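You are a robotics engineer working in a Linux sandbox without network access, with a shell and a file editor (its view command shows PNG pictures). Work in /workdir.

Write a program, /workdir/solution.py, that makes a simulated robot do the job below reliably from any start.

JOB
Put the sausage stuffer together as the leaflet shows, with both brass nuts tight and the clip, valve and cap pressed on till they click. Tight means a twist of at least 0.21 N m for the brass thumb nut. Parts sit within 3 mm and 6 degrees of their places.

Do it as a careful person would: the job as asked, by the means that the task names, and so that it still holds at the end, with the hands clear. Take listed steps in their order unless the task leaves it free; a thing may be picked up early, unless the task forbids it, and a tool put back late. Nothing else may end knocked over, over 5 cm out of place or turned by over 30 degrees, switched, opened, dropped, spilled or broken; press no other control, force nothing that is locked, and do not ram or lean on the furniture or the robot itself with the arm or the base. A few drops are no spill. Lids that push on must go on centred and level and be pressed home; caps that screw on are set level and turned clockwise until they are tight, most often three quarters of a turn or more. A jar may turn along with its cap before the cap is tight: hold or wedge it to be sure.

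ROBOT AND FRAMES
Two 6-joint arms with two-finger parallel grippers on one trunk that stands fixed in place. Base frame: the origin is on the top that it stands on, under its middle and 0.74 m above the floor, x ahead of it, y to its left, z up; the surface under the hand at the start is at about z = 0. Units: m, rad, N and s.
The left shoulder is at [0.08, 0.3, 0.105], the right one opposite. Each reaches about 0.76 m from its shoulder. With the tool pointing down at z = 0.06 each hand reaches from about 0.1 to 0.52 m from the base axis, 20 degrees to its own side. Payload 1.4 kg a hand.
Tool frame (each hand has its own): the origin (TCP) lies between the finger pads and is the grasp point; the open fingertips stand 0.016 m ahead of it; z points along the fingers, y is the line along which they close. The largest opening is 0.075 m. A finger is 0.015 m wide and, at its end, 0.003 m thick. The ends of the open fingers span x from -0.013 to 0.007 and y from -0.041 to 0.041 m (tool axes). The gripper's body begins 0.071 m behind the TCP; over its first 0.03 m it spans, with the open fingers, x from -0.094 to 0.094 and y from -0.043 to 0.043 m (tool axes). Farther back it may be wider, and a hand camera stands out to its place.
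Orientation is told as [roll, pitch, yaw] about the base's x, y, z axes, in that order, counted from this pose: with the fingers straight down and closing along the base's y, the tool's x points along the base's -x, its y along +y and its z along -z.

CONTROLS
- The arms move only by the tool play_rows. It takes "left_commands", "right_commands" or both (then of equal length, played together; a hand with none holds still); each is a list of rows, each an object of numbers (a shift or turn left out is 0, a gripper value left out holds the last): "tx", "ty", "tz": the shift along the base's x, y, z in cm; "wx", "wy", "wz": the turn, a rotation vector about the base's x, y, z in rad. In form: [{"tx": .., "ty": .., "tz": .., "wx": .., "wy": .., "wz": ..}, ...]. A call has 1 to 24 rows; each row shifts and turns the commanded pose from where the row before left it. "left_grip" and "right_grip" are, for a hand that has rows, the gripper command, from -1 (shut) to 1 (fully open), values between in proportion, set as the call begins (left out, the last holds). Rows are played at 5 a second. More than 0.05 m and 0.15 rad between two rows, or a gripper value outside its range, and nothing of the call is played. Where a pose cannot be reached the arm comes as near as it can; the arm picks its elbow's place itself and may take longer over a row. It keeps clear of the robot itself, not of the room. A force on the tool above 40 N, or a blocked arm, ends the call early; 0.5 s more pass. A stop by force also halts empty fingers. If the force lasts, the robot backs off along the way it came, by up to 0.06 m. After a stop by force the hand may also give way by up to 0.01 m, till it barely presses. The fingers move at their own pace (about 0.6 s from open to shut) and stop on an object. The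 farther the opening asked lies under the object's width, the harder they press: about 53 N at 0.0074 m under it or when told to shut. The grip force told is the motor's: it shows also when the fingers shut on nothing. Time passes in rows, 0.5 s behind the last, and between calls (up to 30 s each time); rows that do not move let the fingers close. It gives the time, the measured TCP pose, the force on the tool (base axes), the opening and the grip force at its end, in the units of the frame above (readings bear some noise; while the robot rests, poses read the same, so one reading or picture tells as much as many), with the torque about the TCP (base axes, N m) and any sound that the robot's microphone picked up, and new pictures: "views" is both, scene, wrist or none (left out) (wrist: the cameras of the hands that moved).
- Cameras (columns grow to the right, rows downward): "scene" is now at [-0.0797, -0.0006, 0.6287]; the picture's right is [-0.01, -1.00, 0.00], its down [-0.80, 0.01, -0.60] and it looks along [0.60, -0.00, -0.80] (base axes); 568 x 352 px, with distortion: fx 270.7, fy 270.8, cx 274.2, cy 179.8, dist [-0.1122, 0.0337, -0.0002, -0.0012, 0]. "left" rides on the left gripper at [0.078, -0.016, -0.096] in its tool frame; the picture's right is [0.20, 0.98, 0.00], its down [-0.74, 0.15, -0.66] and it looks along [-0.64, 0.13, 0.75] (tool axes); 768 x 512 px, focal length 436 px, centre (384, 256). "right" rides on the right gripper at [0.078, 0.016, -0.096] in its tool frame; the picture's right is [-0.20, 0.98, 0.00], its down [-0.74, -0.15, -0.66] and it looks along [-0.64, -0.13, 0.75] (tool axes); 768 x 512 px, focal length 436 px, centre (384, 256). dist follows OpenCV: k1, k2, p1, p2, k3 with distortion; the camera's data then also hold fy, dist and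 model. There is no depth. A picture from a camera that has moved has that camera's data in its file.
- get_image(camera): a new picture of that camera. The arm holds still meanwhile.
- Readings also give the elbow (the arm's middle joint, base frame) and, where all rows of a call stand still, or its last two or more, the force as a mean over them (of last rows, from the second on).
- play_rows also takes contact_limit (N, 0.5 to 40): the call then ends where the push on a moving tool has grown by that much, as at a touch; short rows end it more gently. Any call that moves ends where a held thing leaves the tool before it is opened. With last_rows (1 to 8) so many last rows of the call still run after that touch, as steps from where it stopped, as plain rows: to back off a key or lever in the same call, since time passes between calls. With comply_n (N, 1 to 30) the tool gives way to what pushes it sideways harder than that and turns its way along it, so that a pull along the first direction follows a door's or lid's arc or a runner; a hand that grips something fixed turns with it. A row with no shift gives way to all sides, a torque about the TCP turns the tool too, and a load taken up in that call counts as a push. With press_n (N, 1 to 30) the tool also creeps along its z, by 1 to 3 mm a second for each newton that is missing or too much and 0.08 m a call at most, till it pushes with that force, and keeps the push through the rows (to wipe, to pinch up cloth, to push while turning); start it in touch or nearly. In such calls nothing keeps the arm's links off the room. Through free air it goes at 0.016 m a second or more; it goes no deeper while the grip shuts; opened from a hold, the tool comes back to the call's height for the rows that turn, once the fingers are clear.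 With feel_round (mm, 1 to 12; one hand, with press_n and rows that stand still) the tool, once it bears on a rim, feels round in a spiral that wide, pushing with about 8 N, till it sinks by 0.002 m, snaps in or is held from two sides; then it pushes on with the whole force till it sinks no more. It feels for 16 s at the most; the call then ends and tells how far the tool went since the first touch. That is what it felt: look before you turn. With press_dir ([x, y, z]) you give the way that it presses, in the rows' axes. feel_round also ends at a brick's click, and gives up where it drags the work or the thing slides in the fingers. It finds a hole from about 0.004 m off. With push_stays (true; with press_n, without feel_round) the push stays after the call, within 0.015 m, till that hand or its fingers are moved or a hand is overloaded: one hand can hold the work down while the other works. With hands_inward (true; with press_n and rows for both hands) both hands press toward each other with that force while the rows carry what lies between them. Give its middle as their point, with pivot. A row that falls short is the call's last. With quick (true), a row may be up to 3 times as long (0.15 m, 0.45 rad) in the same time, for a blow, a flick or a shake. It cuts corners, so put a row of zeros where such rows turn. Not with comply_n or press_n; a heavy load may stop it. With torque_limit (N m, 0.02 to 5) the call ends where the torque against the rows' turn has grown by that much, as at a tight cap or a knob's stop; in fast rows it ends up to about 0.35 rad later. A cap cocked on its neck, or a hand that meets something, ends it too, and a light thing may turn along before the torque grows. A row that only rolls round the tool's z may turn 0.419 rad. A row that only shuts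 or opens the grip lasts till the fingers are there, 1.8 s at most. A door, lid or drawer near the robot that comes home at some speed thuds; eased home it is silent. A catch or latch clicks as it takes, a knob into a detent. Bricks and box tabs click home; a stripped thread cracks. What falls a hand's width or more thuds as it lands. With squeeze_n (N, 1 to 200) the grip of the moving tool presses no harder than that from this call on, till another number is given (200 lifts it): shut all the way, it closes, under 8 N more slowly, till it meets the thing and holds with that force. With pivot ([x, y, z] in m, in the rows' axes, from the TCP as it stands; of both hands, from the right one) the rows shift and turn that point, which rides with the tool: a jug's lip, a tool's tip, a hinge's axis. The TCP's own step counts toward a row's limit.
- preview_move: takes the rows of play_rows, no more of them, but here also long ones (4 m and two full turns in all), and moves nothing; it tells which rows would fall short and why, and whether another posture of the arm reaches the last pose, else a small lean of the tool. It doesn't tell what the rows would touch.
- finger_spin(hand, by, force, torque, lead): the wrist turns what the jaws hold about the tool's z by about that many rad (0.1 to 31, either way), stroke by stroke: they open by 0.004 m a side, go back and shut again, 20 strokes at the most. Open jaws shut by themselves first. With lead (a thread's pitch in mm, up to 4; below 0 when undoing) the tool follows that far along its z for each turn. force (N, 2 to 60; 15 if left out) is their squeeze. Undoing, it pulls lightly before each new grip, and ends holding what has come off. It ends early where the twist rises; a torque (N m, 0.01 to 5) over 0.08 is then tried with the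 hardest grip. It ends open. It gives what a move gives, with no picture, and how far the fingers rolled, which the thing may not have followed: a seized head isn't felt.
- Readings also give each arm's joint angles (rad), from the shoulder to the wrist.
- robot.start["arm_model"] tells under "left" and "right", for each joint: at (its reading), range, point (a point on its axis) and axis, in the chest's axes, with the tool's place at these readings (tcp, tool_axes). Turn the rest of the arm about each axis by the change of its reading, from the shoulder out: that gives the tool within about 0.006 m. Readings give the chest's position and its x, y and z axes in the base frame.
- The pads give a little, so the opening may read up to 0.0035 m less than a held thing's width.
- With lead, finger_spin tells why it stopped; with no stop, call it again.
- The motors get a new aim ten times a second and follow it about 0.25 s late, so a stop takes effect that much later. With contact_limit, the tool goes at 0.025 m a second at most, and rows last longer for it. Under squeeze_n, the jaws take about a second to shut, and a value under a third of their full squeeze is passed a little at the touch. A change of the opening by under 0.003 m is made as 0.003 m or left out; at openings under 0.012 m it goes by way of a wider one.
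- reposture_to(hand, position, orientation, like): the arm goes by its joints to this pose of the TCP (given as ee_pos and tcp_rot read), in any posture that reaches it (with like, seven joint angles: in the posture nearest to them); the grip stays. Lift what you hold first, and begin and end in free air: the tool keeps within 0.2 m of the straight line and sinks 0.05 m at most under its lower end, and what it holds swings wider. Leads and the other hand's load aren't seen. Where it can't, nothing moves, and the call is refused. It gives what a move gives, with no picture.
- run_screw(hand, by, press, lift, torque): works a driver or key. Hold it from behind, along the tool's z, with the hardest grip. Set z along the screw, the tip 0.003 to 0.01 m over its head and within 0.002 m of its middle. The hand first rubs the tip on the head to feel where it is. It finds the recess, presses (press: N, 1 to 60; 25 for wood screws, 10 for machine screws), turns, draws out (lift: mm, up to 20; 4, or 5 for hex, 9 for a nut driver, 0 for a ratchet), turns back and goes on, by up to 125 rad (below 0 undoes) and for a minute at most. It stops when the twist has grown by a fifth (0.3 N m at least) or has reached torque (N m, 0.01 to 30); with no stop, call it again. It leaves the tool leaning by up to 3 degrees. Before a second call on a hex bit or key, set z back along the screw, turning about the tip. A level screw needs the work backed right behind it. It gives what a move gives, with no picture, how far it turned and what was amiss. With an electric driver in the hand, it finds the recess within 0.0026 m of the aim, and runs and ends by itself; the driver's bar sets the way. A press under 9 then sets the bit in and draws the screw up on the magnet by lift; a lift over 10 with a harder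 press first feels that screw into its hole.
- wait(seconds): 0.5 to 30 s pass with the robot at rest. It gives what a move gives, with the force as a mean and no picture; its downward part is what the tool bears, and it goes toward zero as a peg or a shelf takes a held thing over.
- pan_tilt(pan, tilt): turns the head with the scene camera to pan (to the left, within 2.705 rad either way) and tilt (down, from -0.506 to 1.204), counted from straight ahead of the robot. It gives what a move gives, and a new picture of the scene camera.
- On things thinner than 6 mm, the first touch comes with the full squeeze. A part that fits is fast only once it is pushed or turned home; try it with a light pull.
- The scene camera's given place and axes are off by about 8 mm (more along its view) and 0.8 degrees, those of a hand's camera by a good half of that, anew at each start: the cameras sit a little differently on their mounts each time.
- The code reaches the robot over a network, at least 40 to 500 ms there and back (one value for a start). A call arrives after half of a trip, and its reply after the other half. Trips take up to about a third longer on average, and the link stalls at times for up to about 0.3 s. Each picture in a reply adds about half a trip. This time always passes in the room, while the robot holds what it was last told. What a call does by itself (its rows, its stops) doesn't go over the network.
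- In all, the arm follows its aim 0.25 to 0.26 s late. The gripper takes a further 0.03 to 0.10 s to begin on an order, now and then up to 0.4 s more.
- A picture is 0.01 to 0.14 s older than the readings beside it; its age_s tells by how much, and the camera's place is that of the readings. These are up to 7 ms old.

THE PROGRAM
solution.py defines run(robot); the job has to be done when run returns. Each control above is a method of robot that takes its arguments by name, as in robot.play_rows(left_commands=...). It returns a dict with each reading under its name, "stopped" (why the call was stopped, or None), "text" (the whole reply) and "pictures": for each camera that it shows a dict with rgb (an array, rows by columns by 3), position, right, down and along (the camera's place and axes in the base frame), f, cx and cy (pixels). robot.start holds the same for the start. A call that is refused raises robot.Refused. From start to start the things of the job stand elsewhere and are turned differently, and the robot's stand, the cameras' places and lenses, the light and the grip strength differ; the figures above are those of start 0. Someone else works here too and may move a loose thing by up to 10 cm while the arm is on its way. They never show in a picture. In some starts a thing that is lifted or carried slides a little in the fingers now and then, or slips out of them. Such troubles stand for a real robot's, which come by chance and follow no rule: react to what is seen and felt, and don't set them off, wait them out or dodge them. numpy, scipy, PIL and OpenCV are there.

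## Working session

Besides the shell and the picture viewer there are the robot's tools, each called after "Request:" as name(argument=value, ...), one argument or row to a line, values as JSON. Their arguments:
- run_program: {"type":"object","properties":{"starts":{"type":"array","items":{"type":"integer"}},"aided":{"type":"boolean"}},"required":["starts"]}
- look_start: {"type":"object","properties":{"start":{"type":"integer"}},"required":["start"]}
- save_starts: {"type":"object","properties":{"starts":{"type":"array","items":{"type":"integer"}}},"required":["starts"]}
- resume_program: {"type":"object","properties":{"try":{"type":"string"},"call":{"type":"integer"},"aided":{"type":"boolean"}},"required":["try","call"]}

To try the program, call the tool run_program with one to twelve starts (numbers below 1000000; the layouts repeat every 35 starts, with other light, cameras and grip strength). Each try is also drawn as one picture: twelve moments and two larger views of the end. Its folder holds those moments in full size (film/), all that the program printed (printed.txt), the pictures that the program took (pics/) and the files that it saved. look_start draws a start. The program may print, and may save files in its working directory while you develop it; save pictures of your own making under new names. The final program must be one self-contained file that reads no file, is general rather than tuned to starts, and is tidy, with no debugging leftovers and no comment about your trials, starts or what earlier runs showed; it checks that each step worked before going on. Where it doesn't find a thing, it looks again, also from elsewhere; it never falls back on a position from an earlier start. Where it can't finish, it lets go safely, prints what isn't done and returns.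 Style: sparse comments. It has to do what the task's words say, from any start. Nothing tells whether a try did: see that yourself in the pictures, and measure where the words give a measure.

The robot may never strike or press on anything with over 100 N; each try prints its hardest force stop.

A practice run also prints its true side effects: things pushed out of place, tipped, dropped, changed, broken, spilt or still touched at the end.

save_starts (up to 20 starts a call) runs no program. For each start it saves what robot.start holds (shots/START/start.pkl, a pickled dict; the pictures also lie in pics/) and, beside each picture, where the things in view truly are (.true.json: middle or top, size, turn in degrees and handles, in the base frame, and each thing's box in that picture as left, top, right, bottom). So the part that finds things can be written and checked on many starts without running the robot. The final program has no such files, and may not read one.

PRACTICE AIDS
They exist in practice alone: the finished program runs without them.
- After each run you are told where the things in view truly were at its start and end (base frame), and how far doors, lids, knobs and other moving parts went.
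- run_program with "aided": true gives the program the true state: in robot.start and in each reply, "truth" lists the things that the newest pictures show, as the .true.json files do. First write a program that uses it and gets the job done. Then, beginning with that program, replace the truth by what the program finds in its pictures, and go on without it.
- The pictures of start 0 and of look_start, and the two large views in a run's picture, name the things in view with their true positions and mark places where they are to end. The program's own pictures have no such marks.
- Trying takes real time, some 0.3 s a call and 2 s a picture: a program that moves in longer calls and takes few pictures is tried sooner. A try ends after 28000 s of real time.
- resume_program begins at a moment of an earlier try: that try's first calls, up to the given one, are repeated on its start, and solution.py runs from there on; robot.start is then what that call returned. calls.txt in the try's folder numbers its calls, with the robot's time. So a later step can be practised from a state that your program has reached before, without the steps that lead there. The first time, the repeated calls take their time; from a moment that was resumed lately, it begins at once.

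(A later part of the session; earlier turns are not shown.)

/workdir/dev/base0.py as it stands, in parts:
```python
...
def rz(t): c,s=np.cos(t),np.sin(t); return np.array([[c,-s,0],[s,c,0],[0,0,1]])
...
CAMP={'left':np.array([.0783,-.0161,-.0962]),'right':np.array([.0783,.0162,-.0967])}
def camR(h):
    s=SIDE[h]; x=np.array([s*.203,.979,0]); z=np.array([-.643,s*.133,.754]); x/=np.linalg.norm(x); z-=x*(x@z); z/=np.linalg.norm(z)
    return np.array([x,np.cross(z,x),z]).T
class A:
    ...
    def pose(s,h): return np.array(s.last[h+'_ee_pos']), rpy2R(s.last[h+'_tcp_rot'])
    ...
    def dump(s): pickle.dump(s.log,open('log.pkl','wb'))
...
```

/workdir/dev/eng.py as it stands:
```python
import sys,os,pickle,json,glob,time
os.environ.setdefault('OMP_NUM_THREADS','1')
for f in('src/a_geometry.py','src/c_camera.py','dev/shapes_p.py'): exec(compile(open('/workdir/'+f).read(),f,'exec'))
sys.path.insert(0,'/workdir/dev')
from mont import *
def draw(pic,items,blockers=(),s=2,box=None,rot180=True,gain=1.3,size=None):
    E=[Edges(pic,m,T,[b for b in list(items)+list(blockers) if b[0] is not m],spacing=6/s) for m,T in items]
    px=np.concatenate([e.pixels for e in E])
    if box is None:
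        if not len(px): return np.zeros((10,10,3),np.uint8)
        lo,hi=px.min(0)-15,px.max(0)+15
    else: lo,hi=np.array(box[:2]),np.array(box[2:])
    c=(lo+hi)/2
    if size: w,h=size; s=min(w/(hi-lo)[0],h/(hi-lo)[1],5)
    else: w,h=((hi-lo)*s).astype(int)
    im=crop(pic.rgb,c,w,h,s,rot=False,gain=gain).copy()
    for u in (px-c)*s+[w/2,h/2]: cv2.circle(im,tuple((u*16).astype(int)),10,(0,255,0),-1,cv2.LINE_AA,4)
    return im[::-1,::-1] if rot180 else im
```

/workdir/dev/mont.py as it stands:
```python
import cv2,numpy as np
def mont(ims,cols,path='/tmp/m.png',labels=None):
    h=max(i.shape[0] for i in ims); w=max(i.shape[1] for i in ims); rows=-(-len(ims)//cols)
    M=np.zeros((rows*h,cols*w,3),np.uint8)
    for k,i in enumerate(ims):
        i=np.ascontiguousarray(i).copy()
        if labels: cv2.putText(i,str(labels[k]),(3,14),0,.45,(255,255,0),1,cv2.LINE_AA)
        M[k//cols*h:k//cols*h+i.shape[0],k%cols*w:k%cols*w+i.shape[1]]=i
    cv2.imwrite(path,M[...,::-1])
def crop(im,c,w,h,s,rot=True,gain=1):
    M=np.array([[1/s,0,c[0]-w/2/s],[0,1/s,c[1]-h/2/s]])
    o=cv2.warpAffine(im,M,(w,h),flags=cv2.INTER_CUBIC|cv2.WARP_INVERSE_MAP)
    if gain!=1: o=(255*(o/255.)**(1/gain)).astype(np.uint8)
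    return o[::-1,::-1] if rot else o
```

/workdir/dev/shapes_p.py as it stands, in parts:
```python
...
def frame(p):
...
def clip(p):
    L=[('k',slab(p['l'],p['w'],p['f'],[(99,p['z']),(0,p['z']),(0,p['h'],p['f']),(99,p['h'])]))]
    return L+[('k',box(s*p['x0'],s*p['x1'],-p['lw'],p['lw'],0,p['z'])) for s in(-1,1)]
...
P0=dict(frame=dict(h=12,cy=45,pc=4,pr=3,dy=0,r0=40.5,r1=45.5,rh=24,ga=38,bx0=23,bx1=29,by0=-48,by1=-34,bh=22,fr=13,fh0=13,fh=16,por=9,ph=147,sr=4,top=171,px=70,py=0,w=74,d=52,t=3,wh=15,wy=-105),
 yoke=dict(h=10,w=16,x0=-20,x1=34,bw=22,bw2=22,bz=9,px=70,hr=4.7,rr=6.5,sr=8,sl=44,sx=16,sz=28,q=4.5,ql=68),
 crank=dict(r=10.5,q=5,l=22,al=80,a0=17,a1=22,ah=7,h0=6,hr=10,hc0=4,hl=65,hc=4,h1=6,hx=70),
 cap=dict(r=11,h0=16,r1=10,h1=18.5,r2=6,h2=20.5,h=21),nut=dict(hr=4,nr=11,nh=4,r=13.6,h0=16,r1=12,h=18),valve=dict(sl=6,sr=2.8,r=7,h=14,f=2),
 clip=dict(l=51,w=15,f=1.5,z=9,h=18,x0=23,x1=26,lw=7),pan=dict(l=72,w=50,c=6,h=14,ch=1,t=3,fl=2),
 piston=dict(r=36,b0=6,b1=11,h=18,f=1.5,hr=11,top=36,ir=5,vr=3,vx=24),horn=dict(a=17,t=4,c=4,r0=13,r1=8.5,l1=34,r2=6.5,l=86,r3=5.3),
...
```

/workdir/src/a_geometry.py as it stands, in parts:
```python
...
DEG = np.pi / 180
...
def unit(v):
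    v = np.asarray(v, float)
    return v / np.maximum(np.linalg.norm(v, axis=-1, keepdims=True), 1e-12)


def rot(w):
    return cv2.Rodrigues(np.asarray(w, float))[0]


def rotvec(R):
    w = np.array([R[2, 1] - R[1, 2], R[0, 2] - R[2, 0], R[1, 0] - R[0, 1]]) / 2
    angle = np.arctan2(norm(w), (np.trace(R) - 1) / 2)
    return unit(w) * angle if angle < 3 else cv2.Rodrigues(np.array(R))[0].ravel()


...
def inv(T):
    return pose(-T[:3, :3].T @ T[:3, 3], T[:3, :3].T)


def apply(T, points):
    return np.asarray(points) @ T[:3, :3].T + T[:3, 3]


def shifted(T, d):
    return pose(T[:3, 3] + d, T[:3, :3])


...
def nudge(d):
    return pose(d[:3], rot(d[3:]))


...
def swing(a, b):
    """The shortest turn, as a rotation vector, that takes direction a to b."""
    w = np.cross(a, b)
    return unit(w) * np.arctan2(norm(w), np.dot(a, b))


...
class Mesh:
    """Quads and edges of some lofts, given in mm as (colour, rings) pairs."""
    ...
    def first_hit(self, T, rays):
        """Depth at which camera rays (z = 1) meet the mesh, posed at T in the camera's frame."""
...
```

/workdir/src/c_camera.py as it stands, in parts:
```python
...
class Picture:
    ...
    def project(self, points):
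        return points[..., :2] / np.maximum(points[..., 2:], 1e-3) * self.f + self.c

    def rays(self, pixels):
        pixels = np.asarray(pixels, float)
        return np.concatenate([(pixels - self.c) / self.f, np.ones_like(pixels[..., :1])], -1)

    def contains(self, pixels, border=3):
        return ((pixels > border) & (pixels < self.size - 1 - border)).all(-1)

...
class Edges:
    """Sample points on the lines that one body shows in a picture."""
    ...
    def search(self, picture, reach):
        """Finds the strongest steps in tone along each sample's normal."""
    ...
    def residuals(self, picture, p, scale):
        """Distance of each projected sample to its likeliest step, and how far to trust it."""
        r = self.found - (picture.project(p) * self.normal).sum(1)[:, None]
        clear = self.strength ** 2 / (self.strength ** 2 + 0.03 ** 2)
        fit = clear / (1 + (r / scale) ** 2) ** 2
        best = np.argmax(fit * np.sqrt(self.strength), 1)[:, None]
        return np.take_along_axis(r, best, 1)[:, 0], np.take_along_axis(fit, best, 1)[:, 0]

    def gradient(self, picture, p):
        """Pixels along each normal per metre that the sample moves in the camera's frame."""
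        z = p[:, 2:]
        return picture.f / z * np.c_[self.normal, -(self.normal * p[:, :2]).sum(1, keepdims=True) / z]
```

View /tmp/m.png

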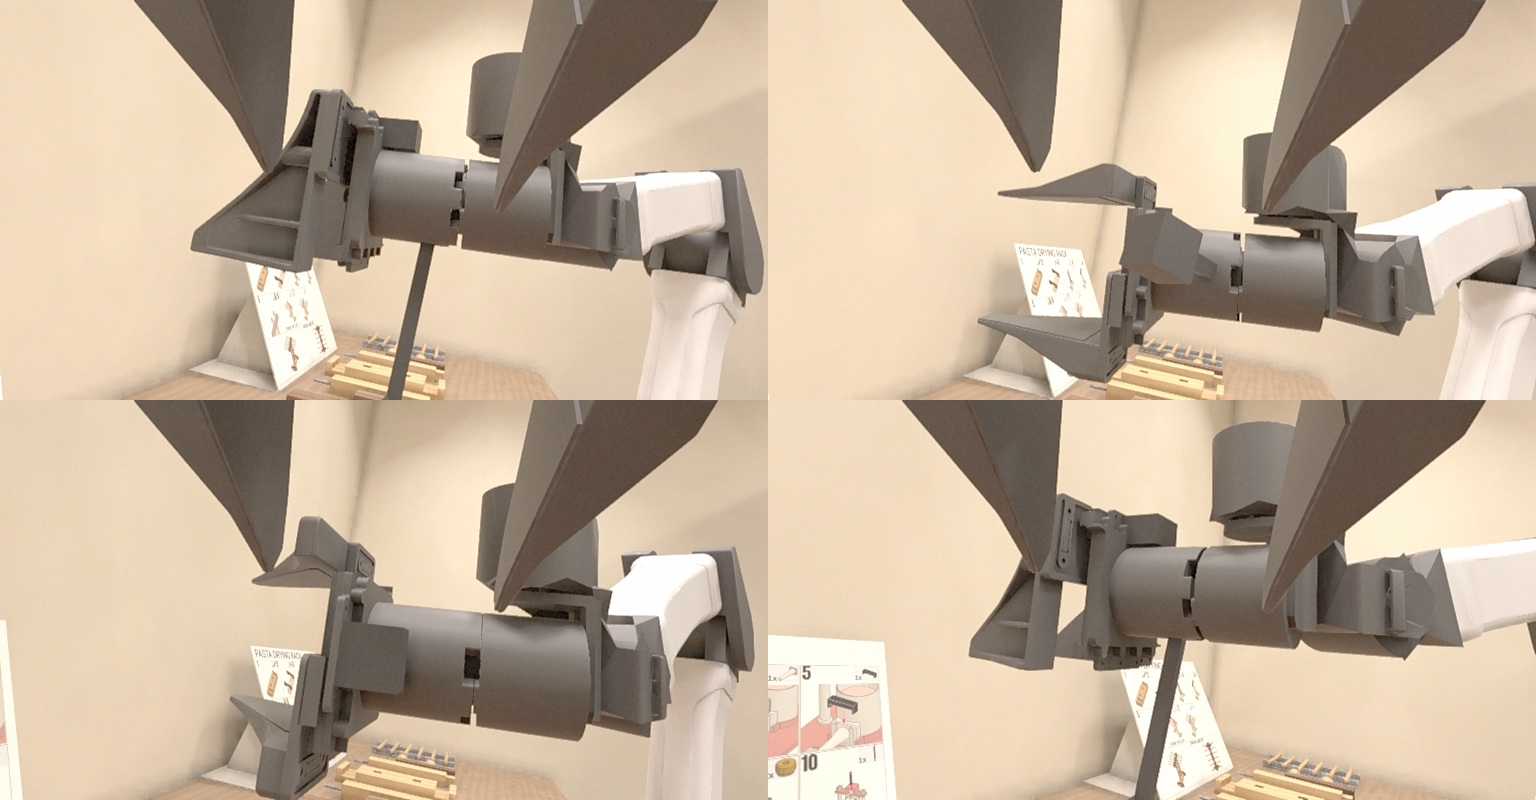

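View /tmp/m2.png

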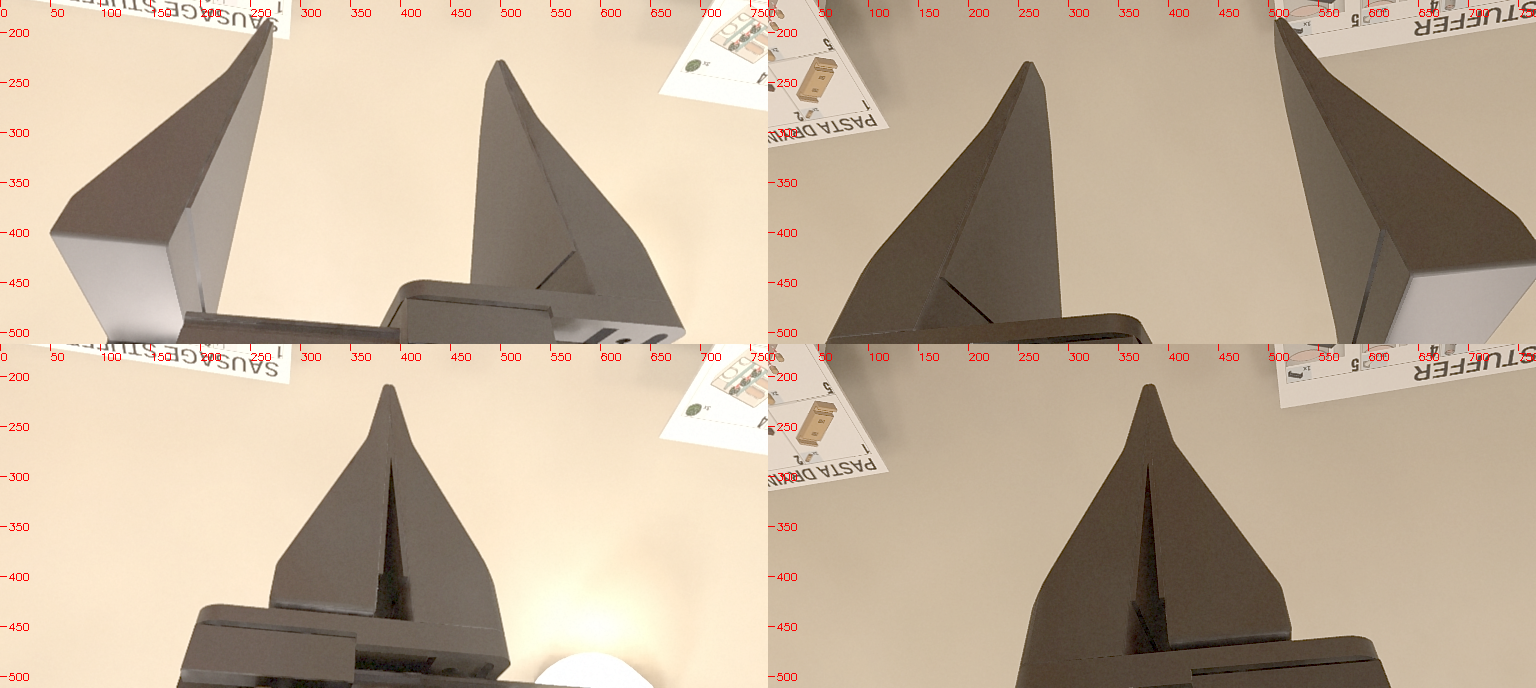

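```bash
cd /workdir; cat > /tmp/t.py <<'E'
exec(open('dev/eng.py').read())
import base0
def tri(obs):
    A=np.zeros((3,3));b=np.zeros(3)
    for h,sg,w,u in obs:
        d=base0.camR(h)@unit([(u[0]-384)/436.4,(u[1]-256)/436.4,1]); c=base0.CAMP[h]*1000-[0,sg*w/2,0]
        M=np.eye(3)-np.outer(d,d); A+=M; b+=M@c
    return np.linalg.solve(A,b).round(1)
for n,sg,o,c in(('tip',-1,(267,186),(386,208)),('kink',-1,(225,240),(368,260)),('k2',-1,(75,362),(277,388)),('base out',-1,(50,401),(270,432)),('base in',-1,(166,412),(373,440)),('step',-1,(187,375),(378,400)),
   ('tip',1,(502,228),(391,208)),('kink',1,(540,287),(413,268)),('k2',1,(640,405),(490,385)),('plate',1,(683,497),(510,485)),('plate2',1,(405,448),(205,428))):
    print(n,sg,tri([('left',sg,75,o),('left',sg,0,c)]))
def onplane(h,u,y):
    d=base0.camR(h)@[(u[0]-384)/436.4,(u[1]-256)/436.4,1]; c=base0.CAMP[h]*1000; return (c+d*(y-c[1])/d[1]).round(1)
for u in((498,228),(486,250),(478,330),(470,452),(575,418),(536,457)): print(u,onplane('left',u,37.5))
for u in((261,229),(277,253),(283,330),(293,485),(175,445)): print(u,onplane('right',u,-37.5))
E
python3 /tmp/t.py
```

```text
tip -1 [ 0.4  0.8 19.1]
kink -1 [ 0.6 -4.4 -8.2]
k2 -1 [ -0.8 -21.3 -47.9]
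base out -1 [ -0.  -20.9 -56.8]
base in -1 [  0.   -1.9 -56.6]
step -1 [ -0.4  -1.  -48.3]
tip 1 [ 0.6  2.2 18.4]
kink 1 [ 0.3  8.2 -7.7]
k2 1 [ -1.7  24.8 -41.3]
plate 1 [ -2.8  25.4 -61.7]
plate2 1 [ -2.7 -32.6 -56.8]
(498, 228) [ 1.6 37.5 16.3]
(486, 250) [-8.8 37.5 17.4]
(478, 330) [-26.6  37.5  -3.1]
(470, 452) [-48.5  37.5 -33.9]
(575, 418) [  6.5  37.5 -52. ]
(536, 457) [-11.5  37.5 -51.8]
(261, 229) [  5.8 -37.5  10. ]
(277, 253) [ -6.5 -37.5  12.7]
(283, 330) [-22.1 -37.5  -7.3]
(293, 485) [-48.7 -37.5 -44.1]
(175, 445) [  8.8 -37.5 -59. ]
```

```bash
cd /workdir; cat >> dev/shapes_p.py <<'E'
def fingers(p,w=75):
    L=[]
    st=[(p['z4'],p['b4'],p['f4'],p['i4'],p['o4']),(p['z3'],p['b3'],p['f3'],p['i3'],p['o3']),(p['z2'],p['b2'],p['f2'],p['i2'],p['o2']),(p['z1'],p['b1'],p['f1'],0,p['o1'])]
    for s in(-1,1):
        R=[[(f,s*(w/2+i),z),(f,s*(w/2+o),z),(b,s*(w/2+i+(o-i)*p['th']),z),(b,s*(w/2+i),z)][::s] for z,b,f,i,o in st]
        R.append([np.mean(R[-1],0)]*4)
        L.append(('k',np.array(R)))
    return L
P0['fingers']=dict(z4=-57,b4=-62,f4=1.5,i4=2,o4=23,z3=-46,b3=-54,f3=1.5,i3=1.5,o3=22.5,z2=-9,b2=-27,f2=2,i2=0,o2=6,z1=16,b1=-7.5,f1=2.5,o1=2,th=.6)
E
cat > dev/ba.py <<'E'
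exec(open('/workdir/dev/eng.py').read())
import base0
def mount(h): return pose(base0.CAMP[h],base0.camR(h))
def jac(e,pic,T):
    p=apply(T,e.points); g=e.gradient(pic,p); go=g@T[:3,:3]
    return p,go,np.c_[go,np.cross(e.points,go)]
def ba(fn,P,free,views,sched=((8,4),(6,3),(4,2),(3,1.2),(3,.8),(3,.7)),psig=3.,say=True,only=None):
    # views: dict(pic,T,blockers,kw,sig(6),T0)
    P=dict(P); Pi=dict(P); n=len(free)
    for v in views: v.setdefault('T0',v['T'].copy())
    for reach,sc in sched:
        cache={}
        def meshes(kw):
            key=str(kw)
            if key not in cache:
                m=Mesh(fn(P,**kw)); cache[key]=(m,[(Mesh(fn({**P,k:P[k]+.02},**kw)).ends-m.ends)/.02 for k in free])
            return cache[key]
        for v in views:
            m,D=meshes(v.get('kw',{})); e=v['e']=Edges(v['pic'],m,v['T'],v.get('blockers',[]),spacing=3); v['m']=m
            if len(e.t)<5: v['e']=None; continue
            if only: e.weight=e.weight*only(e,m)
            e.search(v['pic'],reach); t=e.t[:,None]
            v['D']=np.array([d[e.index,0]*(1-t)+d[e.index,1]*t for d in D]).reshape(n,len(t),3)
        for it in range(4):
            H=np.eye(n)/psig**2; b=np.array([Pi[k]-P[k] for k in free])/psig**2; S=[]
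            for v in views:
                e=v['e']
                if e is None: continue
                p,go,J=jac(e,v['pic'],v['T']); r,w=e.residuals(v['pic'],p,sc); w=w*e.weight
                Jp=np.einsum('knj,nj->nk',v['D'],go); v['q']=(w.sum()/max(e.weight.sum(),1e-9))
                d0=inv(v['T'])@v['T0']; d0=np.r_[d0[:3,3],rotvec(d0[:3,:3])]; L=np.diag(1/np.array(v.get('sig',[.03]*3+[.15]*3))**2)
                A=np.linalg.inv(J.T@(J*w[:,None])+L); g=J.T@(w*r)+L@d0; C=J.T@(Jp*w[:,None])
                H+=Jp.T@(Jp*w[:,None])-C.T@A@C; b+=Jp.T@(w*r)-C.T@A@g; S.append((v,A,g,C))
            dp=np.linalg.solve(H,b) if n else np.zeros(0)
            for k,d in zip(free,dp): P[k]+=d
            for v,A,g,C in S:
                v['T']=v['T']@nudge(A@(g-C@dp)); v['cov']=A; v['e'].points=v['e'].points+np.einsum('knj,k->nj',v['D'],dp)
    if say:
        sd=np.sqrt(np.diag(np.linalg.inv(H))) if n else []
        print(' '.join(f'{k}={P[k]:.2f}'+(f'(±{s:.1f})' if s>.15 else '') for k,s in zip(free,sd)))
        print('q',' '.join('%d'%(100*v.get('q',0)) for v in views))
    return P
def store(n,P):
    f='/workdir/dev/params.json'; A=json.load(open(f)) if os.path.exists(f) else {}
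    A[n]={k:round(float(v),3) for k,v in P.items()}; json.dump(A,open(f,'w'))
def par(n):
    f='/workdir/dev/params.json'; A=json.load(open(f)) if os.path.exists(f) else {}
    return {**P0[n],**A.get(n,{})}
def steps(pic):
    gx,gy=(cv2.Sobel(pic.tones,-1,*d,ksize=3)/8 for d in((1,0),(0,1))); out=[]
    for a in np.arange(8)*np.pi/8:
        s=gx*np.float32(np.cos(a))+gy*np.float32(np.sin(a)); t=gy*np.float32(np.cos(a))-gx*np.float32(np.sin(a))
        g=np.maximum((s*s).sum(2)-2*(t*t).sum(2),0); out.append(g/(g+3*.025**2))
    return out
def coarse(pic,m,T,blockers,reach=70,rolls=(-.1,-.05,0,.05,.1),step=3,scales=(1,)):
    if not hasattr(pic,'maps'): pic.maps=np.array([np.pad(cv2.GaussianBlur(cv2.dilate(g,np.ones((3,3))),(0,0),1.5),150) for g in steps(pic)])
    e=Edges(pic,m,T,blockers,spacing=8)
    if len(e.t)<5: return T,0
    k=np.random.default_rng(0).choice(len(e.t),300,p=e.weight/e.weight.sum())
    c=e.pixels[k].mean(0); best=(-1,)
    for a in rolls:
      for sc in scales:
        u=np.round((e.pixels[k]-c)@rz(a)[:2,:2].T*sc+c).astype(int)+150; b=np.round((np.arctan2(e.normal[k,1],e.normal[k,0])+a)/np.pi*8).astype(int)%8
        u=np.clip(u,reach,np.array(pic.maps.shape[:0:-1])-reach-1)
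        S=sum(pic.maps[bb,y-reach:y+reach+1:step,x-reach:x+reach+1:step] for bb,(x,y) in zip(b,u))/300
        i,j=np.unravel_index(S.argmax(),S.shape)
        if S.max()>best[0]: best=(S.max(),a,np.array([j,i])*step-reach,sc)
    d0=unit(pic.rays(c)); T=T.copy(); cc=apply(T,e.points[k].mean(0)); T[:3,3]+=cc*(1/best[3]-1)
    return pose(R=rot(swing(d0,unit(pic.rays(c+best[2]))))@rot(d0*best[1]))@T,best[0]
E
cat > /tmp/t.py <<'E'
exec(open('dev/ba.py').read())
V=[]
for f in sorted(glob.glob('shots/*/start.pkl')):
    s=pickle.load(open(f,'rb'))
    for h in('left','right'): V.append(dict(pic=Picture(s['pictures'][h]),T=inv(mount(h)),kw=dict(w=75.),h=h))
L=pickle.load(open('runs/008_start27/log.pkl','rb'))
for k,w in((3,38.),(4,0.)):
    for h in('left','right'): V.append(dict(pic=Picture(L[k][2]['pictures'][h]),T=inv(mount(h)),kw=dict(w=w),h=h))
P=P0['fingers']
for v in V:
    v['T0']=v['T'].copy(); v['sig']=[.003]*3+[.006]*3
    m=Mesh(fingers(P,**v['kw'])); best=None
    T,s=coarse(v['pic'],m,v['T'],[],reach=30,rolls=(0,),scales=(.96,1,1.04))
    v['T']=pose(T[:3,3],v['T'][:3,:3])
only=lambda e,m:e.contour&(e.pixels[:,1]<430)
ba(fingers,P,[],V,sched=((20,12),(12,8),(8,4)),only=only,say=False)
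P=ba(fingers,P,[k for k in P if k not in('z1','z4','th','b4','i4','f4','o4')],V,only=only)
store('fingers',P)
for h in('left','right'):
    D=np.array([np.r_[(inv(v['T'])[:3,3]-mount(h)[:3,3])*1000,rotvec(inv(v['T'])[:3,:3]@mount(h)[:3,:3].T)/DEG] for v in V if v['h']==h]); print(h,np.median(D,0).round(2),D.std(0).round(2))
mont([draw(v['pic'],[(v['m'],v['T'])],box=(0,150,768,512),size=(768,362),gain=1.8) for v in (V[0],V[3],V[-3],V[-2])],2)
E
python3 /tmp/t.py
```

```text
z3=-47.72 b3=-68.72(±0.3) f3=0.93 i3=3.71 o3=23.95 z2=-10.29 b2=-33.89 f2=1.43 i2=0.98 o2=7.82 b1=-10.23 f1=1.81 o1=2.85
q 70 70 70 40 71 69 71 84 65 73 78 70 83 38 64 65 67 71 60 41 71 70 67 40 68 69 66 72 67 70 64 67 67 28 64 68 39 69 61 63 37 45 70 73 71 71 70 38 70 81 78 69 45 72 68 71 68 70 70 36 21 66 70 70 40 65 77 69 43 66 37 48
left [-4.54 -0.79  0.34 -0.11  0.15  0.12] [4.15 3.06 3.69 0.34 0.43 0.28]
right [-2.86  0.06  0.74  0.1   0.02  0.01] [3.78 2.54 4.23 0.42 0.33 0.28]
```

View /tmp/m.png

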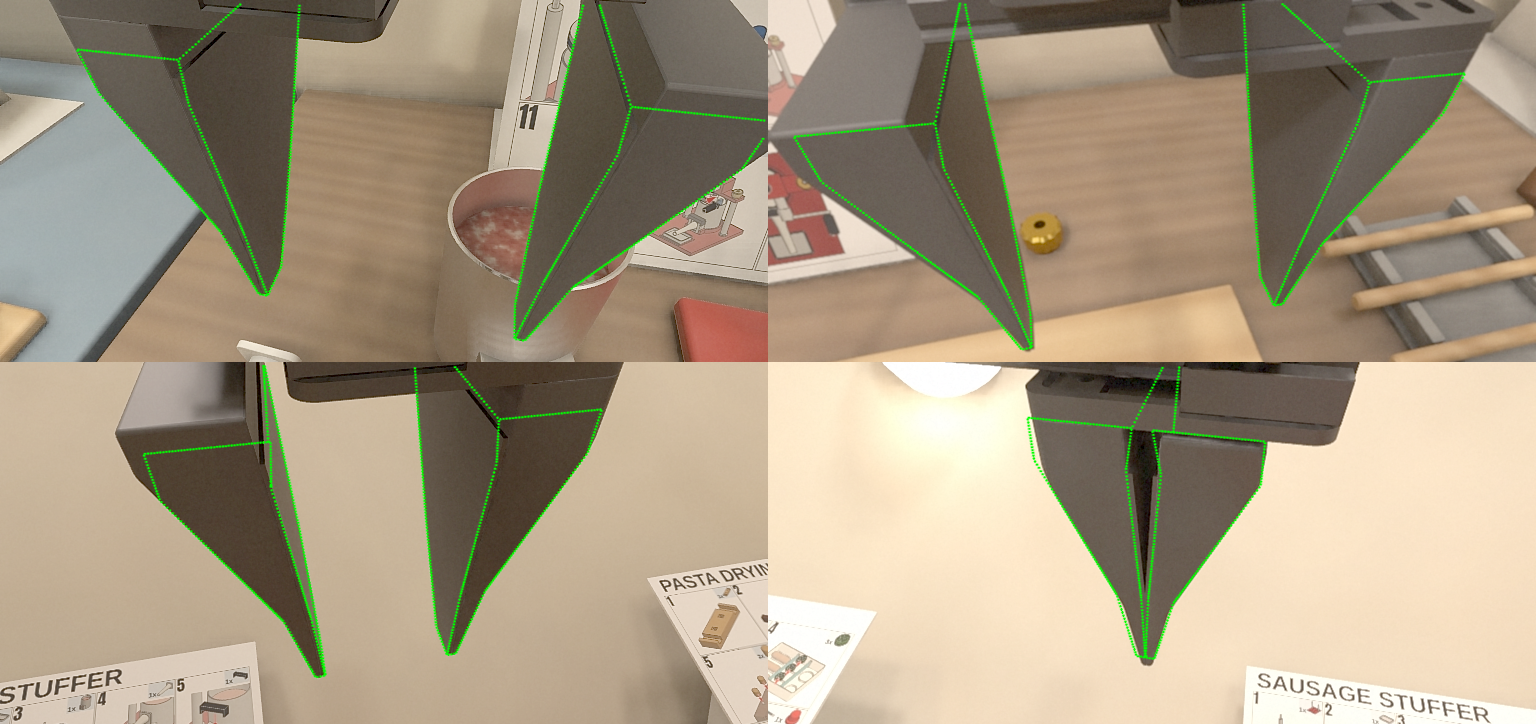

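```bash
cd /workdir; python3 - <<'E'
s=open('dev/ba.py').read()
old=s[s.index("            for v in views:\n                e=v['e']"):s.index("    if say:")]
new='''            G={}
            for v in views:
                e=v['e']
                if e is None: continue
                p,go,J=jac(e,v['pic'],v['T']); r,w=e.residuals(v['pic'],p,sc); w=w*e.weight
                Jp=np.einsum('knj,nj->nk',v['D'],go); v['q']=(w.sum()/max(e.weight.sum(),1e-9)); w=w*v.get('w',1)
                key=v.get('group',id(v))
                if key not in G:
                    d0=inv(v['T'])@v['T0']; d0=np.r_[d0[:3,3],rotvec(d0[:3,:3])]; L=np.diag(1/np.array(v.get('sig',[.03]*3+[.15]*3))**2)
                    G[key]=[[],L,L@d0,np.zeros((6,n))]
                g=G[key]; g[0].append(v); g[1]=g[1]+J.T@(J*w[:,None]); g[2]=g[2]+J.T@(w*r); g[3]=g[3]+J.T@(Jp*w[:,None])
                H+=Jp.T@(Jp*w[:,None]); b+=Jp.T@(w*r)
            for vs,A,g,C in G.values():
                A=np.linalg.inv(A); H-=C.T@A@C; b-=C.T@A@g; S.append((vs,A,g,C))
            dp=np.linalg.solve(H,b) if n else np.zeros(0)
            for k,d in zip(free,dp): P[k]+=d
            for vs,A,g,C in S:
              for v in vs:
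                v['T']=v['T']@nudge(A@(g-C@dp)); v['cov']=A; v['e'].points=v['e'].points+np.einsum('knj,k->nj',v['D'],dp)
'''
open('dev/ba.py','w').write(s.replace(old,new))
E
cat > dev/fit_fingers.py <<'E'
exec(open('dev/ba.py').read())
V=[]
for f in sorted(glob.glob('shots/*/start.pkl')):
    s=pickle.load(open(f,'rb'))
    for h in('left','right'): V.append(dict(pic=Picture(s['pictures'][h]),kw=dict(w=75.),h=h,group=(int(f.split('/')[1]),h)))
P=par('fingers')
only=lambda e,m:e.contour&(e.pixels[:,1]<410)
L=pickle.load(open('runs/008_start27/log.pkl','rb')); X=[]
for k,w in((3,38.),(4,0.)):
    for h in('left','right'): X.append(dict(pic=Picture(L[k][2]['pictures'][h]),kw=dict(w=w),h=h,group=(27,h),w=5))
for n,k,r in pickle.load(open('runs/004_start0/log.pkl','rb')):
    for h,c in r.get('pictures',{}).items(): X.append(dict(pic=Picture(c),kw=dict(w=0.),h=h,group=(0,h),w=3))
for rep in range(2):
  m=Mesh(fingers(P))
  for v in V:
    v['T0']=inv(mount(v['h'])); v['sig']=[.003]*3+[.006]*3; best=(0,)
    for dz in(-.008,-.004,0,.004,.008):
        T0=shifted(v['T0'],[0,0,dz]); T,s=coarse(v['pic'],m,T0,[],reach=30,rolls=(0,),step=2)
        if s>best[0]: best=(s,pose(T[:3,3],T0[:3,:3]))
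    v['T']=best[1]
  ba(fingers,P,[],V,sched=((10,6),(6,3)),only=only,say=False)
  for x in X:
    v=[v for v in V if v['group']==x['group']][0]; x['T']=v['T'].copy(); x['T0']=v['T0']; x['sig']=v['sig']
  P=ba(fingers,P,[k for k in P if k not in('z1','z4','th','b4','i4','f4','o4')],V+X,only=only,sched=((12,6),(10,5),(8,4),(6,3),(4,2),(3,1.2),(3,.8),(3,.7)),psig=10)
  for h in('left','right'):
    D=np.array([np.r_[(inv(v['T'])[:3,3]-mount(h)[:3,3])*1000,rotvec(inv(v['T'])[:3,:3]@mount(h)[:3,:3].T)/DEG] for v in V if v['h']==h]); print(h,np.median(D,0).round(2),D.std(0).round(2))
store('fingers',P)
mont([draw(v['pic'],[(v['m'],v['T'])],box=(150,150,650,450),size=(600,360),gain=1.8) for v in (V[3],X[1],X[2])],3)
E
python3 dev/fit_fingers.py
```

```text
z3=-56.31 b3=-66.29(±0.2) f3=5.22 i3=1.99 o3=22.75 z2=-13.81 b2=-31.46 f2=4.00 i2=-0.19 o2=6.25 b1=-10.85 f1=2.42 o1=2.09
q 36 37 72 63 73 41 72 81 62 73 73 71 77 67 63 67 73 72 64 71 65 66 65 67 65 65 62 69 66 69 61 72 68 65 69 37 40 70 59 68 15 19 68 77 39 69 67 72 74 77 80 73 65 73 65 80 40 74 67 65 27 64 69 74 68 68 69 70 56 65 50 55 70 70 70 69 69
left [-4.86 -0.2   0.2   0.2   0.03 -0.21] [3.82 3.17 3.87 0.3  0.41 0.26]
right [-4.73 -0.56  0.6  -0.27 -0.02  0.29] [3.77 2.53 4.58 0.26 0.39 0.27]
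z3=-56.82 b3=-64.50(±0.2) f3=7.57 i3=2.03 o3=22.97 z2=-13.74 b2=-28.99 f2=6.28 i2=-0.20 o2=6.27 b1=-8.59 f1=4.79 o1=2.02
q 36 38 76 63 77 69 74 81 62 78 73 70 77 67 63 68 73 77 64 71 65 65 63 45 65 65 62 69 66 69 65 77 70 64 68 42 46 75 61 47 17 19 68 79 69 69 68 76 74 77 80 76 65 75 68 81 64 76 68 65 31 68 69 77 43 68 69 70 56 65 54 56 72 72 72 70 71
left [-2.47 -0.23  0.31  0.25 -0.01 -0.24] [3.87 3.23 3.95 0.25 0.39 0.27]
right [-2.35 -0.68  0.54 -0.32 -0.06  0.29] [3.73 2.59 4.38 0.26 0.39 0.31]
```

View /tmp/m.png

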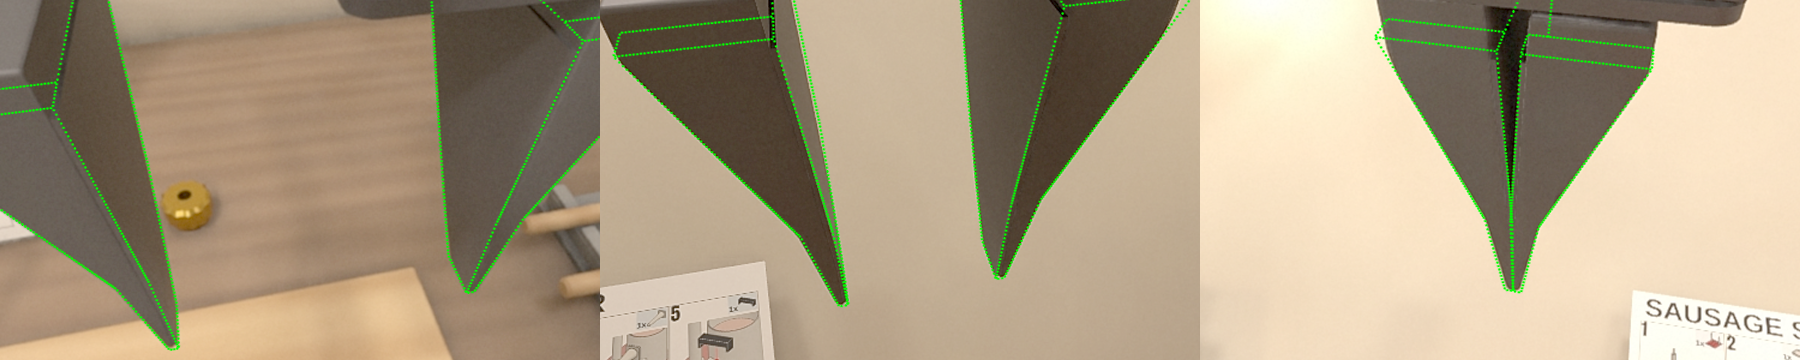

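```bash
cd /workdir; python3 - <<'E'
s=open('dev/shapes_p.py').read()
s=s[:s.index('def fingers')]+'''def fingers(p,w=75):
    L=[]
    st=[(-57,p['b3'],p['f3'],p['i3'],p['o3']),(p['z2'],p['b2'],p['f2'],0,p['o2']),(p['z0'],p['b0'],p['f0'],0,p['o0']),(16,p['b1'],p['f1'],p['i1'],p['o1'])]
    for s in(-1,1):
        R=[[(f,s*(w/2+i),z),(f,s*(w/2+o),z),(b,s*(w/2+i+(o-i)*p['th']),z),(b,s*(w/2+i),z)][::s] for z,b,f,i,o in st]
        R.append([np.mean(R[-1],0)]*4)
        L.append(('k',np.array(R)))
    return L
P0['fingers']=dict(b3=-62,f3=10,i3=2,o3=23,z2=-13.7,b2=-26.6,f2=8.7,o2=6.3,z0=13.5,b0=-8,f0=7.3,o0=2.4,b1=-6,f1=6.5,i1=.3,o1=1.8,th=.6)
'''
open('dev/shapes_p.py','w').write(s)
s=open('dev/fit_fingers.py').read()
s=s.replace("P=par('fingers')","P=P0['fingers']").replace("only=lambda e,m:e.contour&(e.pixels[:,1]<410)","only=lambda e,m:e.contour&(e.points[:,2]>-.045)").replace("(-.008,-.004,0,.004,.008)","np.arange(-.012,.0121,.002)").replace("'z1','z4'","'z0',").replace("'z0',,","'z0',").replace("reach=30","reach=44")
open('dev/fit_fingers.py','w').write(s)
E
rm dev/params.json; python3 dev/fit_fingers.py
cat >> dev/ba.py <<'E'
def fit_mount(pic,h,w=75.):
    P=par('fingers'); m=Mesh(fingers(P,w)); T0=inv(mount(h)); best=(0,)
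    for dz in np.arange(-.012,.0121,.002):
        T1=shifted(T0,[0,0,dz]); T,s=coarse(pic,m,T1,[],reach=44,rolls=(0,),step=2)
        if s>best[0]: best=(s,pose(T[:3,3],T1[:3,:3]))
    v=dict(pic=pic,T=best[1],T0=T0,sig=[.004]*3+[.006]*3,kw=dict(w=w))
    ba(fingers,P,[],[v],sched=((10,6),(6,3),(4,2),(3,1),(3,.7)),only=lambda e,m:e.contour&(e.points[:,2]>-.045),say=False)
    return inv(v['T']),v['q']
def handmesh(w): return Mesh(fingers(par('fingers'),w)+[('k',box(-70,10,-62,62,-75,-52))])
def runviews(run,start):
    s=pickle.load(open(f'/workdir/shots/{start}/start.pkl','rb'))
    M={h:fit_mount(Picture(s['pictures'][h]),h)[0] for h in('left','right')}; out=[]; hm=handmesh(75)
    for k,(n,kw,r) in enumerate(pickle.load(open(f'/workdir/runs/{run}/log.pkl','rb'))):
        if n=='get_image' or kw.get('views')=='wrist':
            h=kw.get('camera') or ('left' if 'left_commands' in kw else 'right')
            pic=Picture(r['pictures'][h]); tool=pic.told@inv(mount(h))
            out.append(dict(k=k+1,run=run,pic=pic,h=h,tool=tool,M=M[h],cam=tool@M[h],blockers=[(hm,inv(M[h]))],truth=r.get('truth')))
    return out
E
cat > dev/fit_frame.py <<'E'
exec(open('dev/ba.py').read())
V=[]; P=par('frame'); m=Mesh(frame(P))
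for run,st,c,yaw in(('007_start27',27,[.247,.057,0],-166),('007_start12',12,[.345,.057,0],-89)):
    W=pose(c,rz(yaw*DEG))@pose([0,.045,0])
    for v in runviews(run,st)[2:]:
        T=inv(v['cam'])@W; v['W']=W
        for reach in(90,20): T,s=coarse(v['pic'],m,T,v['blockers'],reach=reach,scales=(.96,1,1.04))
        v['T']=T; V.append(v); del v['pic'].maps
ba(frame,P,[],V,sched=((20,10),(12,6),(8,4),(6,3)))
free=[k for k in P if k not in('dy','py','top')]
G=[v for v in V if v['q']>.45]
P=ba(frame,P,free,G,sched=((12,6),(8,4),(6,3),(6,2),(4,2),(3,1.2),(3,.8),(3,.7)))
store('frame',P)
pickle.dump([{k:v[k] for k in('k','run','h','T','q','tool','M','W','cov')} for v in G],open('/tmp/fr.pkl','wb'))
G.sort(key=lambda v:-v['q'])
mont([draw(v['pic'],[(v['m'],v['T'])],v['blockers'],size=(900,600)) for v in (G[0],G[9])],2)
E
python3 dev/fit_frame.py
```

```text
q 56 62 65 62 67 52 54 56 64 67 62 61 65 64 67 64 61 70 70 70 69 70 60 57 76 68 71 69 75 70 74 76 64 71 71 74 72 70 75 70 70 70 73 73 65 57 63 54 60 66 62 61 61 57 62 62 57 52 64 63 50 55 54 57 58 60 70 69 60 64 54 62 69 64 67 69 66 75 66 60 75 57 63 72 74 53 62 58
h=12.66 cy=45.82 pc=2.01 pr=3.25 r0=39.99 r1=46.07 rh=24.68 ga=35.44 bx0=23.78 bx1=29.87 by0=-52.27 by1=-34.43 bh=26.65 fr=12.04 fh0=16.58 fh=12.10 por=9.00 ph=143.93 sr=3.70 px=70.42 w=78.67 d=55.36 t=0.08 wh=15.38 wy=-115.12
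q 50 51 54 52 53 45 53 45 49 56 55 46 50 52 47 49 43 62 62 62 62 61 44 56 67 60 58 57 67 62 53 66 65 65 63 62 67 61 64 64 61 59 66 66 58 43 48 39 53 53 55 40 59 46 53 42 48 42 50 48 48 46 45 53 41 41 58 57 54 57 47 54 58 55 63 56 58 65 54 51 63 51 50 61 63 41 48 50  File "/workdir/dev/fit_fingers.py", line 17
    for dz innp.arange(-.012,.0121,.002):
           ^^^^
SyntaxError: invalid syntax
```

View /tmp/m.png

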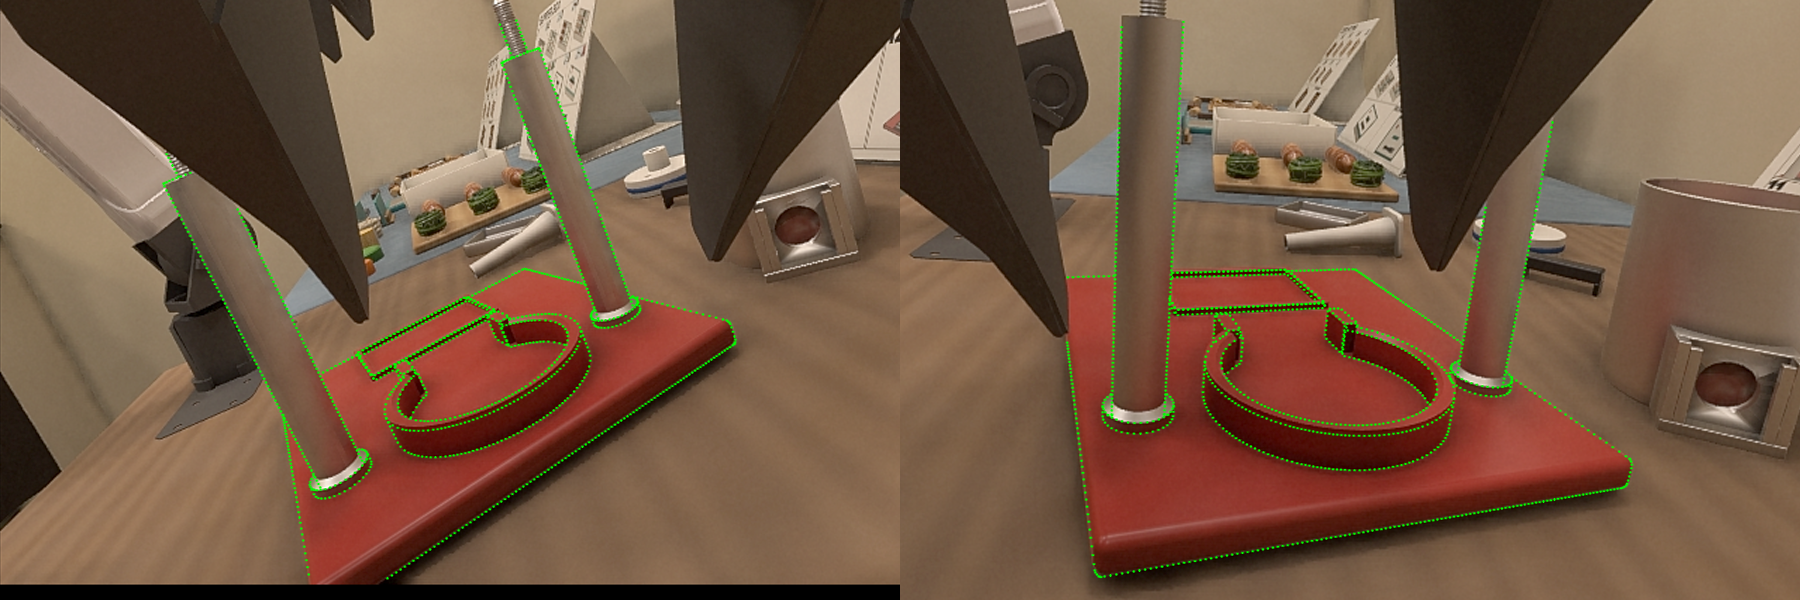

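```bash
cd /workdir; sed -i 's/innp\./in np./' dev/fit_fingers.py; python3 dev/fit_fingers.py | tail -4; cat > /tmp/t.py <<'E'
exec(open('dev/ba.py').read())
G=pickle.load(open('/tmp/fr.pkl','rb')); V={v['k']:v for v in runviews('007_start27',27)}
ims=[]
for pt in([39,-90,14],[-39,-142,14],[27,-38,22],[70,0,14],[70,0,160]):
    c=[]
    for g in G:
        if g['run']!='007_start27' or g['h']!='left': continue
        v=V[g['k']]; p=apply(g['T'],np.array(pt)*MM); u=v['pic'].project(p)
        if v['pic'].contains(u,25) and v['blockers'][0][0].first_hit(v['blockers'][0][1],v['pic'].rays([u,u+[20,0],u-[20,0]])).min()>9: c.append((p[2],g['k'],u))
    c.sort(key=lambda x:x[0])
    ims+=[crop(V[k]['pic'].rgb,u,330,260,4,gain=1.2) for z,k,u in c[:2]]
mont(ims,5)
E
python3 /tmp/t.py
```

```text
b3=-65.48(±0.4) f3=8.89(±0.4) i3=2.24 o3=24.50 z2=-11.80 b2=-27.29(±0.4) f2=8.08(±0.4) o2=6.35 b0=-9.51(±0.4) f0=7.54(±0.4) o0=2.18 b1=-3.04(±0.4) f1=7.17(±0.4) i1=-0.53 o1=1.67
q 57 56 79 72 80 78 78 85 71 82 77 81 80 78 72 78 83 81 73 83 74 77 74 77 75 77 73 80 77 79 75 79 75 76 71 76 78 78 69 78 3 4 76 81 79 77 78 80 77 80 80 78 76 80 76 80 75 79 78 75 76 75 77 81 79 78 72 79 74 77 55 57 64 60 62 58 59
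left [-0.27  0.03  1.88  0.15  0.   -0.05] [4.02 3.15 4.02 0.24 0.32 0.28]
right [-0.36 -0.57  1.62 -0.22 -0.12  0.19] [3.85 2.53 4.49 0.25 0.28 0.25]
```

View /tmp/m.png

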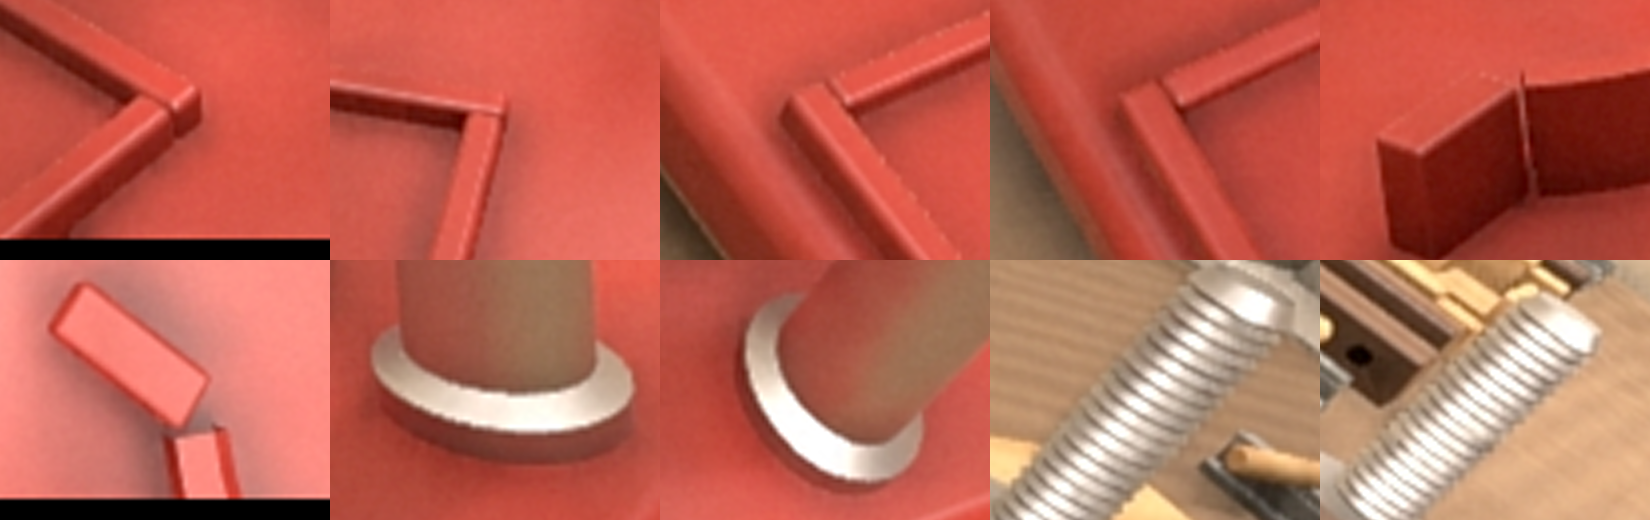

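```bash
cd /workdir; cat > /tmp/t.py <<'E'
exec(open('dev/ba.py').read())
def show(n,pic,h,w):
    M,q=fit_mount(pic,h,w); print(n,h,w,np.r_[(M[:3,3]-mount(h)[:3,3])*1000,rotvec(M[:3,:3]@mount(h)[:3,:3].T)/DEG].round(2),round(q,2))
s=pickle.load(open('shots/27/start.pkl','rb'))
L=pickle.load(open('runs/008_start27/log.pkl','rb')); L7=pickle.load(open('runs/007_start27/log.pkl','rb'))
for h in('left','right'):
    show('shot',Picture(s['pictures'][h]),h,75.)
    for k,w in((2,75.),(3,38.),(4,0.),(5,75.)): show('008',Picture(L[k][2]['pictures'][h]),h,w)
    for n,kw,r in [l for l in L7 if l[1].get('camera')==h][:2]: show('007',Picture(r['pictures'][h]),h,75.)
E
python3 /tmp/t.py
```

```text
shot left 75.0 [ 8.83 -2.51 -4.11 -0.05 -0.43 -0.23] 0.74
008 left 75.0 [ 8.76 -2.52 -4.2  -0.02 -0.35 -0.25] 0.8
008 left 38.0 [ 6.11 -1.62 -2.    0.09  0.11 -0.13] 0.76
008 left 0.0 [ 7.2  -1.29 -4.04  0.12  0.35  0.22] 0.62
008 left 75.0 [ 8.77 -2.51 -4.18 -0.02 -0.36 -0.24] 0.79
007 left 75.0 [ 8.75 -2.72 -4.01 -0.08 -0.42 -0.31] 0.78
007 left 75.0 [ 8.7  -2.37 -4.29  0.01 -0.32 -0.19] 0.75
shot right 75.0 [ 2.25 -0.23  4.33 -0.3  -0.09  0.14] 0.78
008 right 75.0 [ 2.23 -0.39  4.39 -0.32 -0.05  0.09] 0.83
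008 right 38.0 [-0.08 -1.24  6.44 -0.41  0.36 -0.06] 0.78
008 right 0.0 [ 2.17 -0.06  3.01 -0.29  0.43  0.37] 0.64
008 right 75.0 [ 2.23 -0.4   4.4  -0.32 -0.05  0.08] 0.83
007 right 75.0 [ 2.21 -0.26  4.45 -0.28 -0.1   0.13] 0.8
007 right 75.0 [ 2.19 -0.18  4.41 -0.29 -0.09  0.17] 0.81
```

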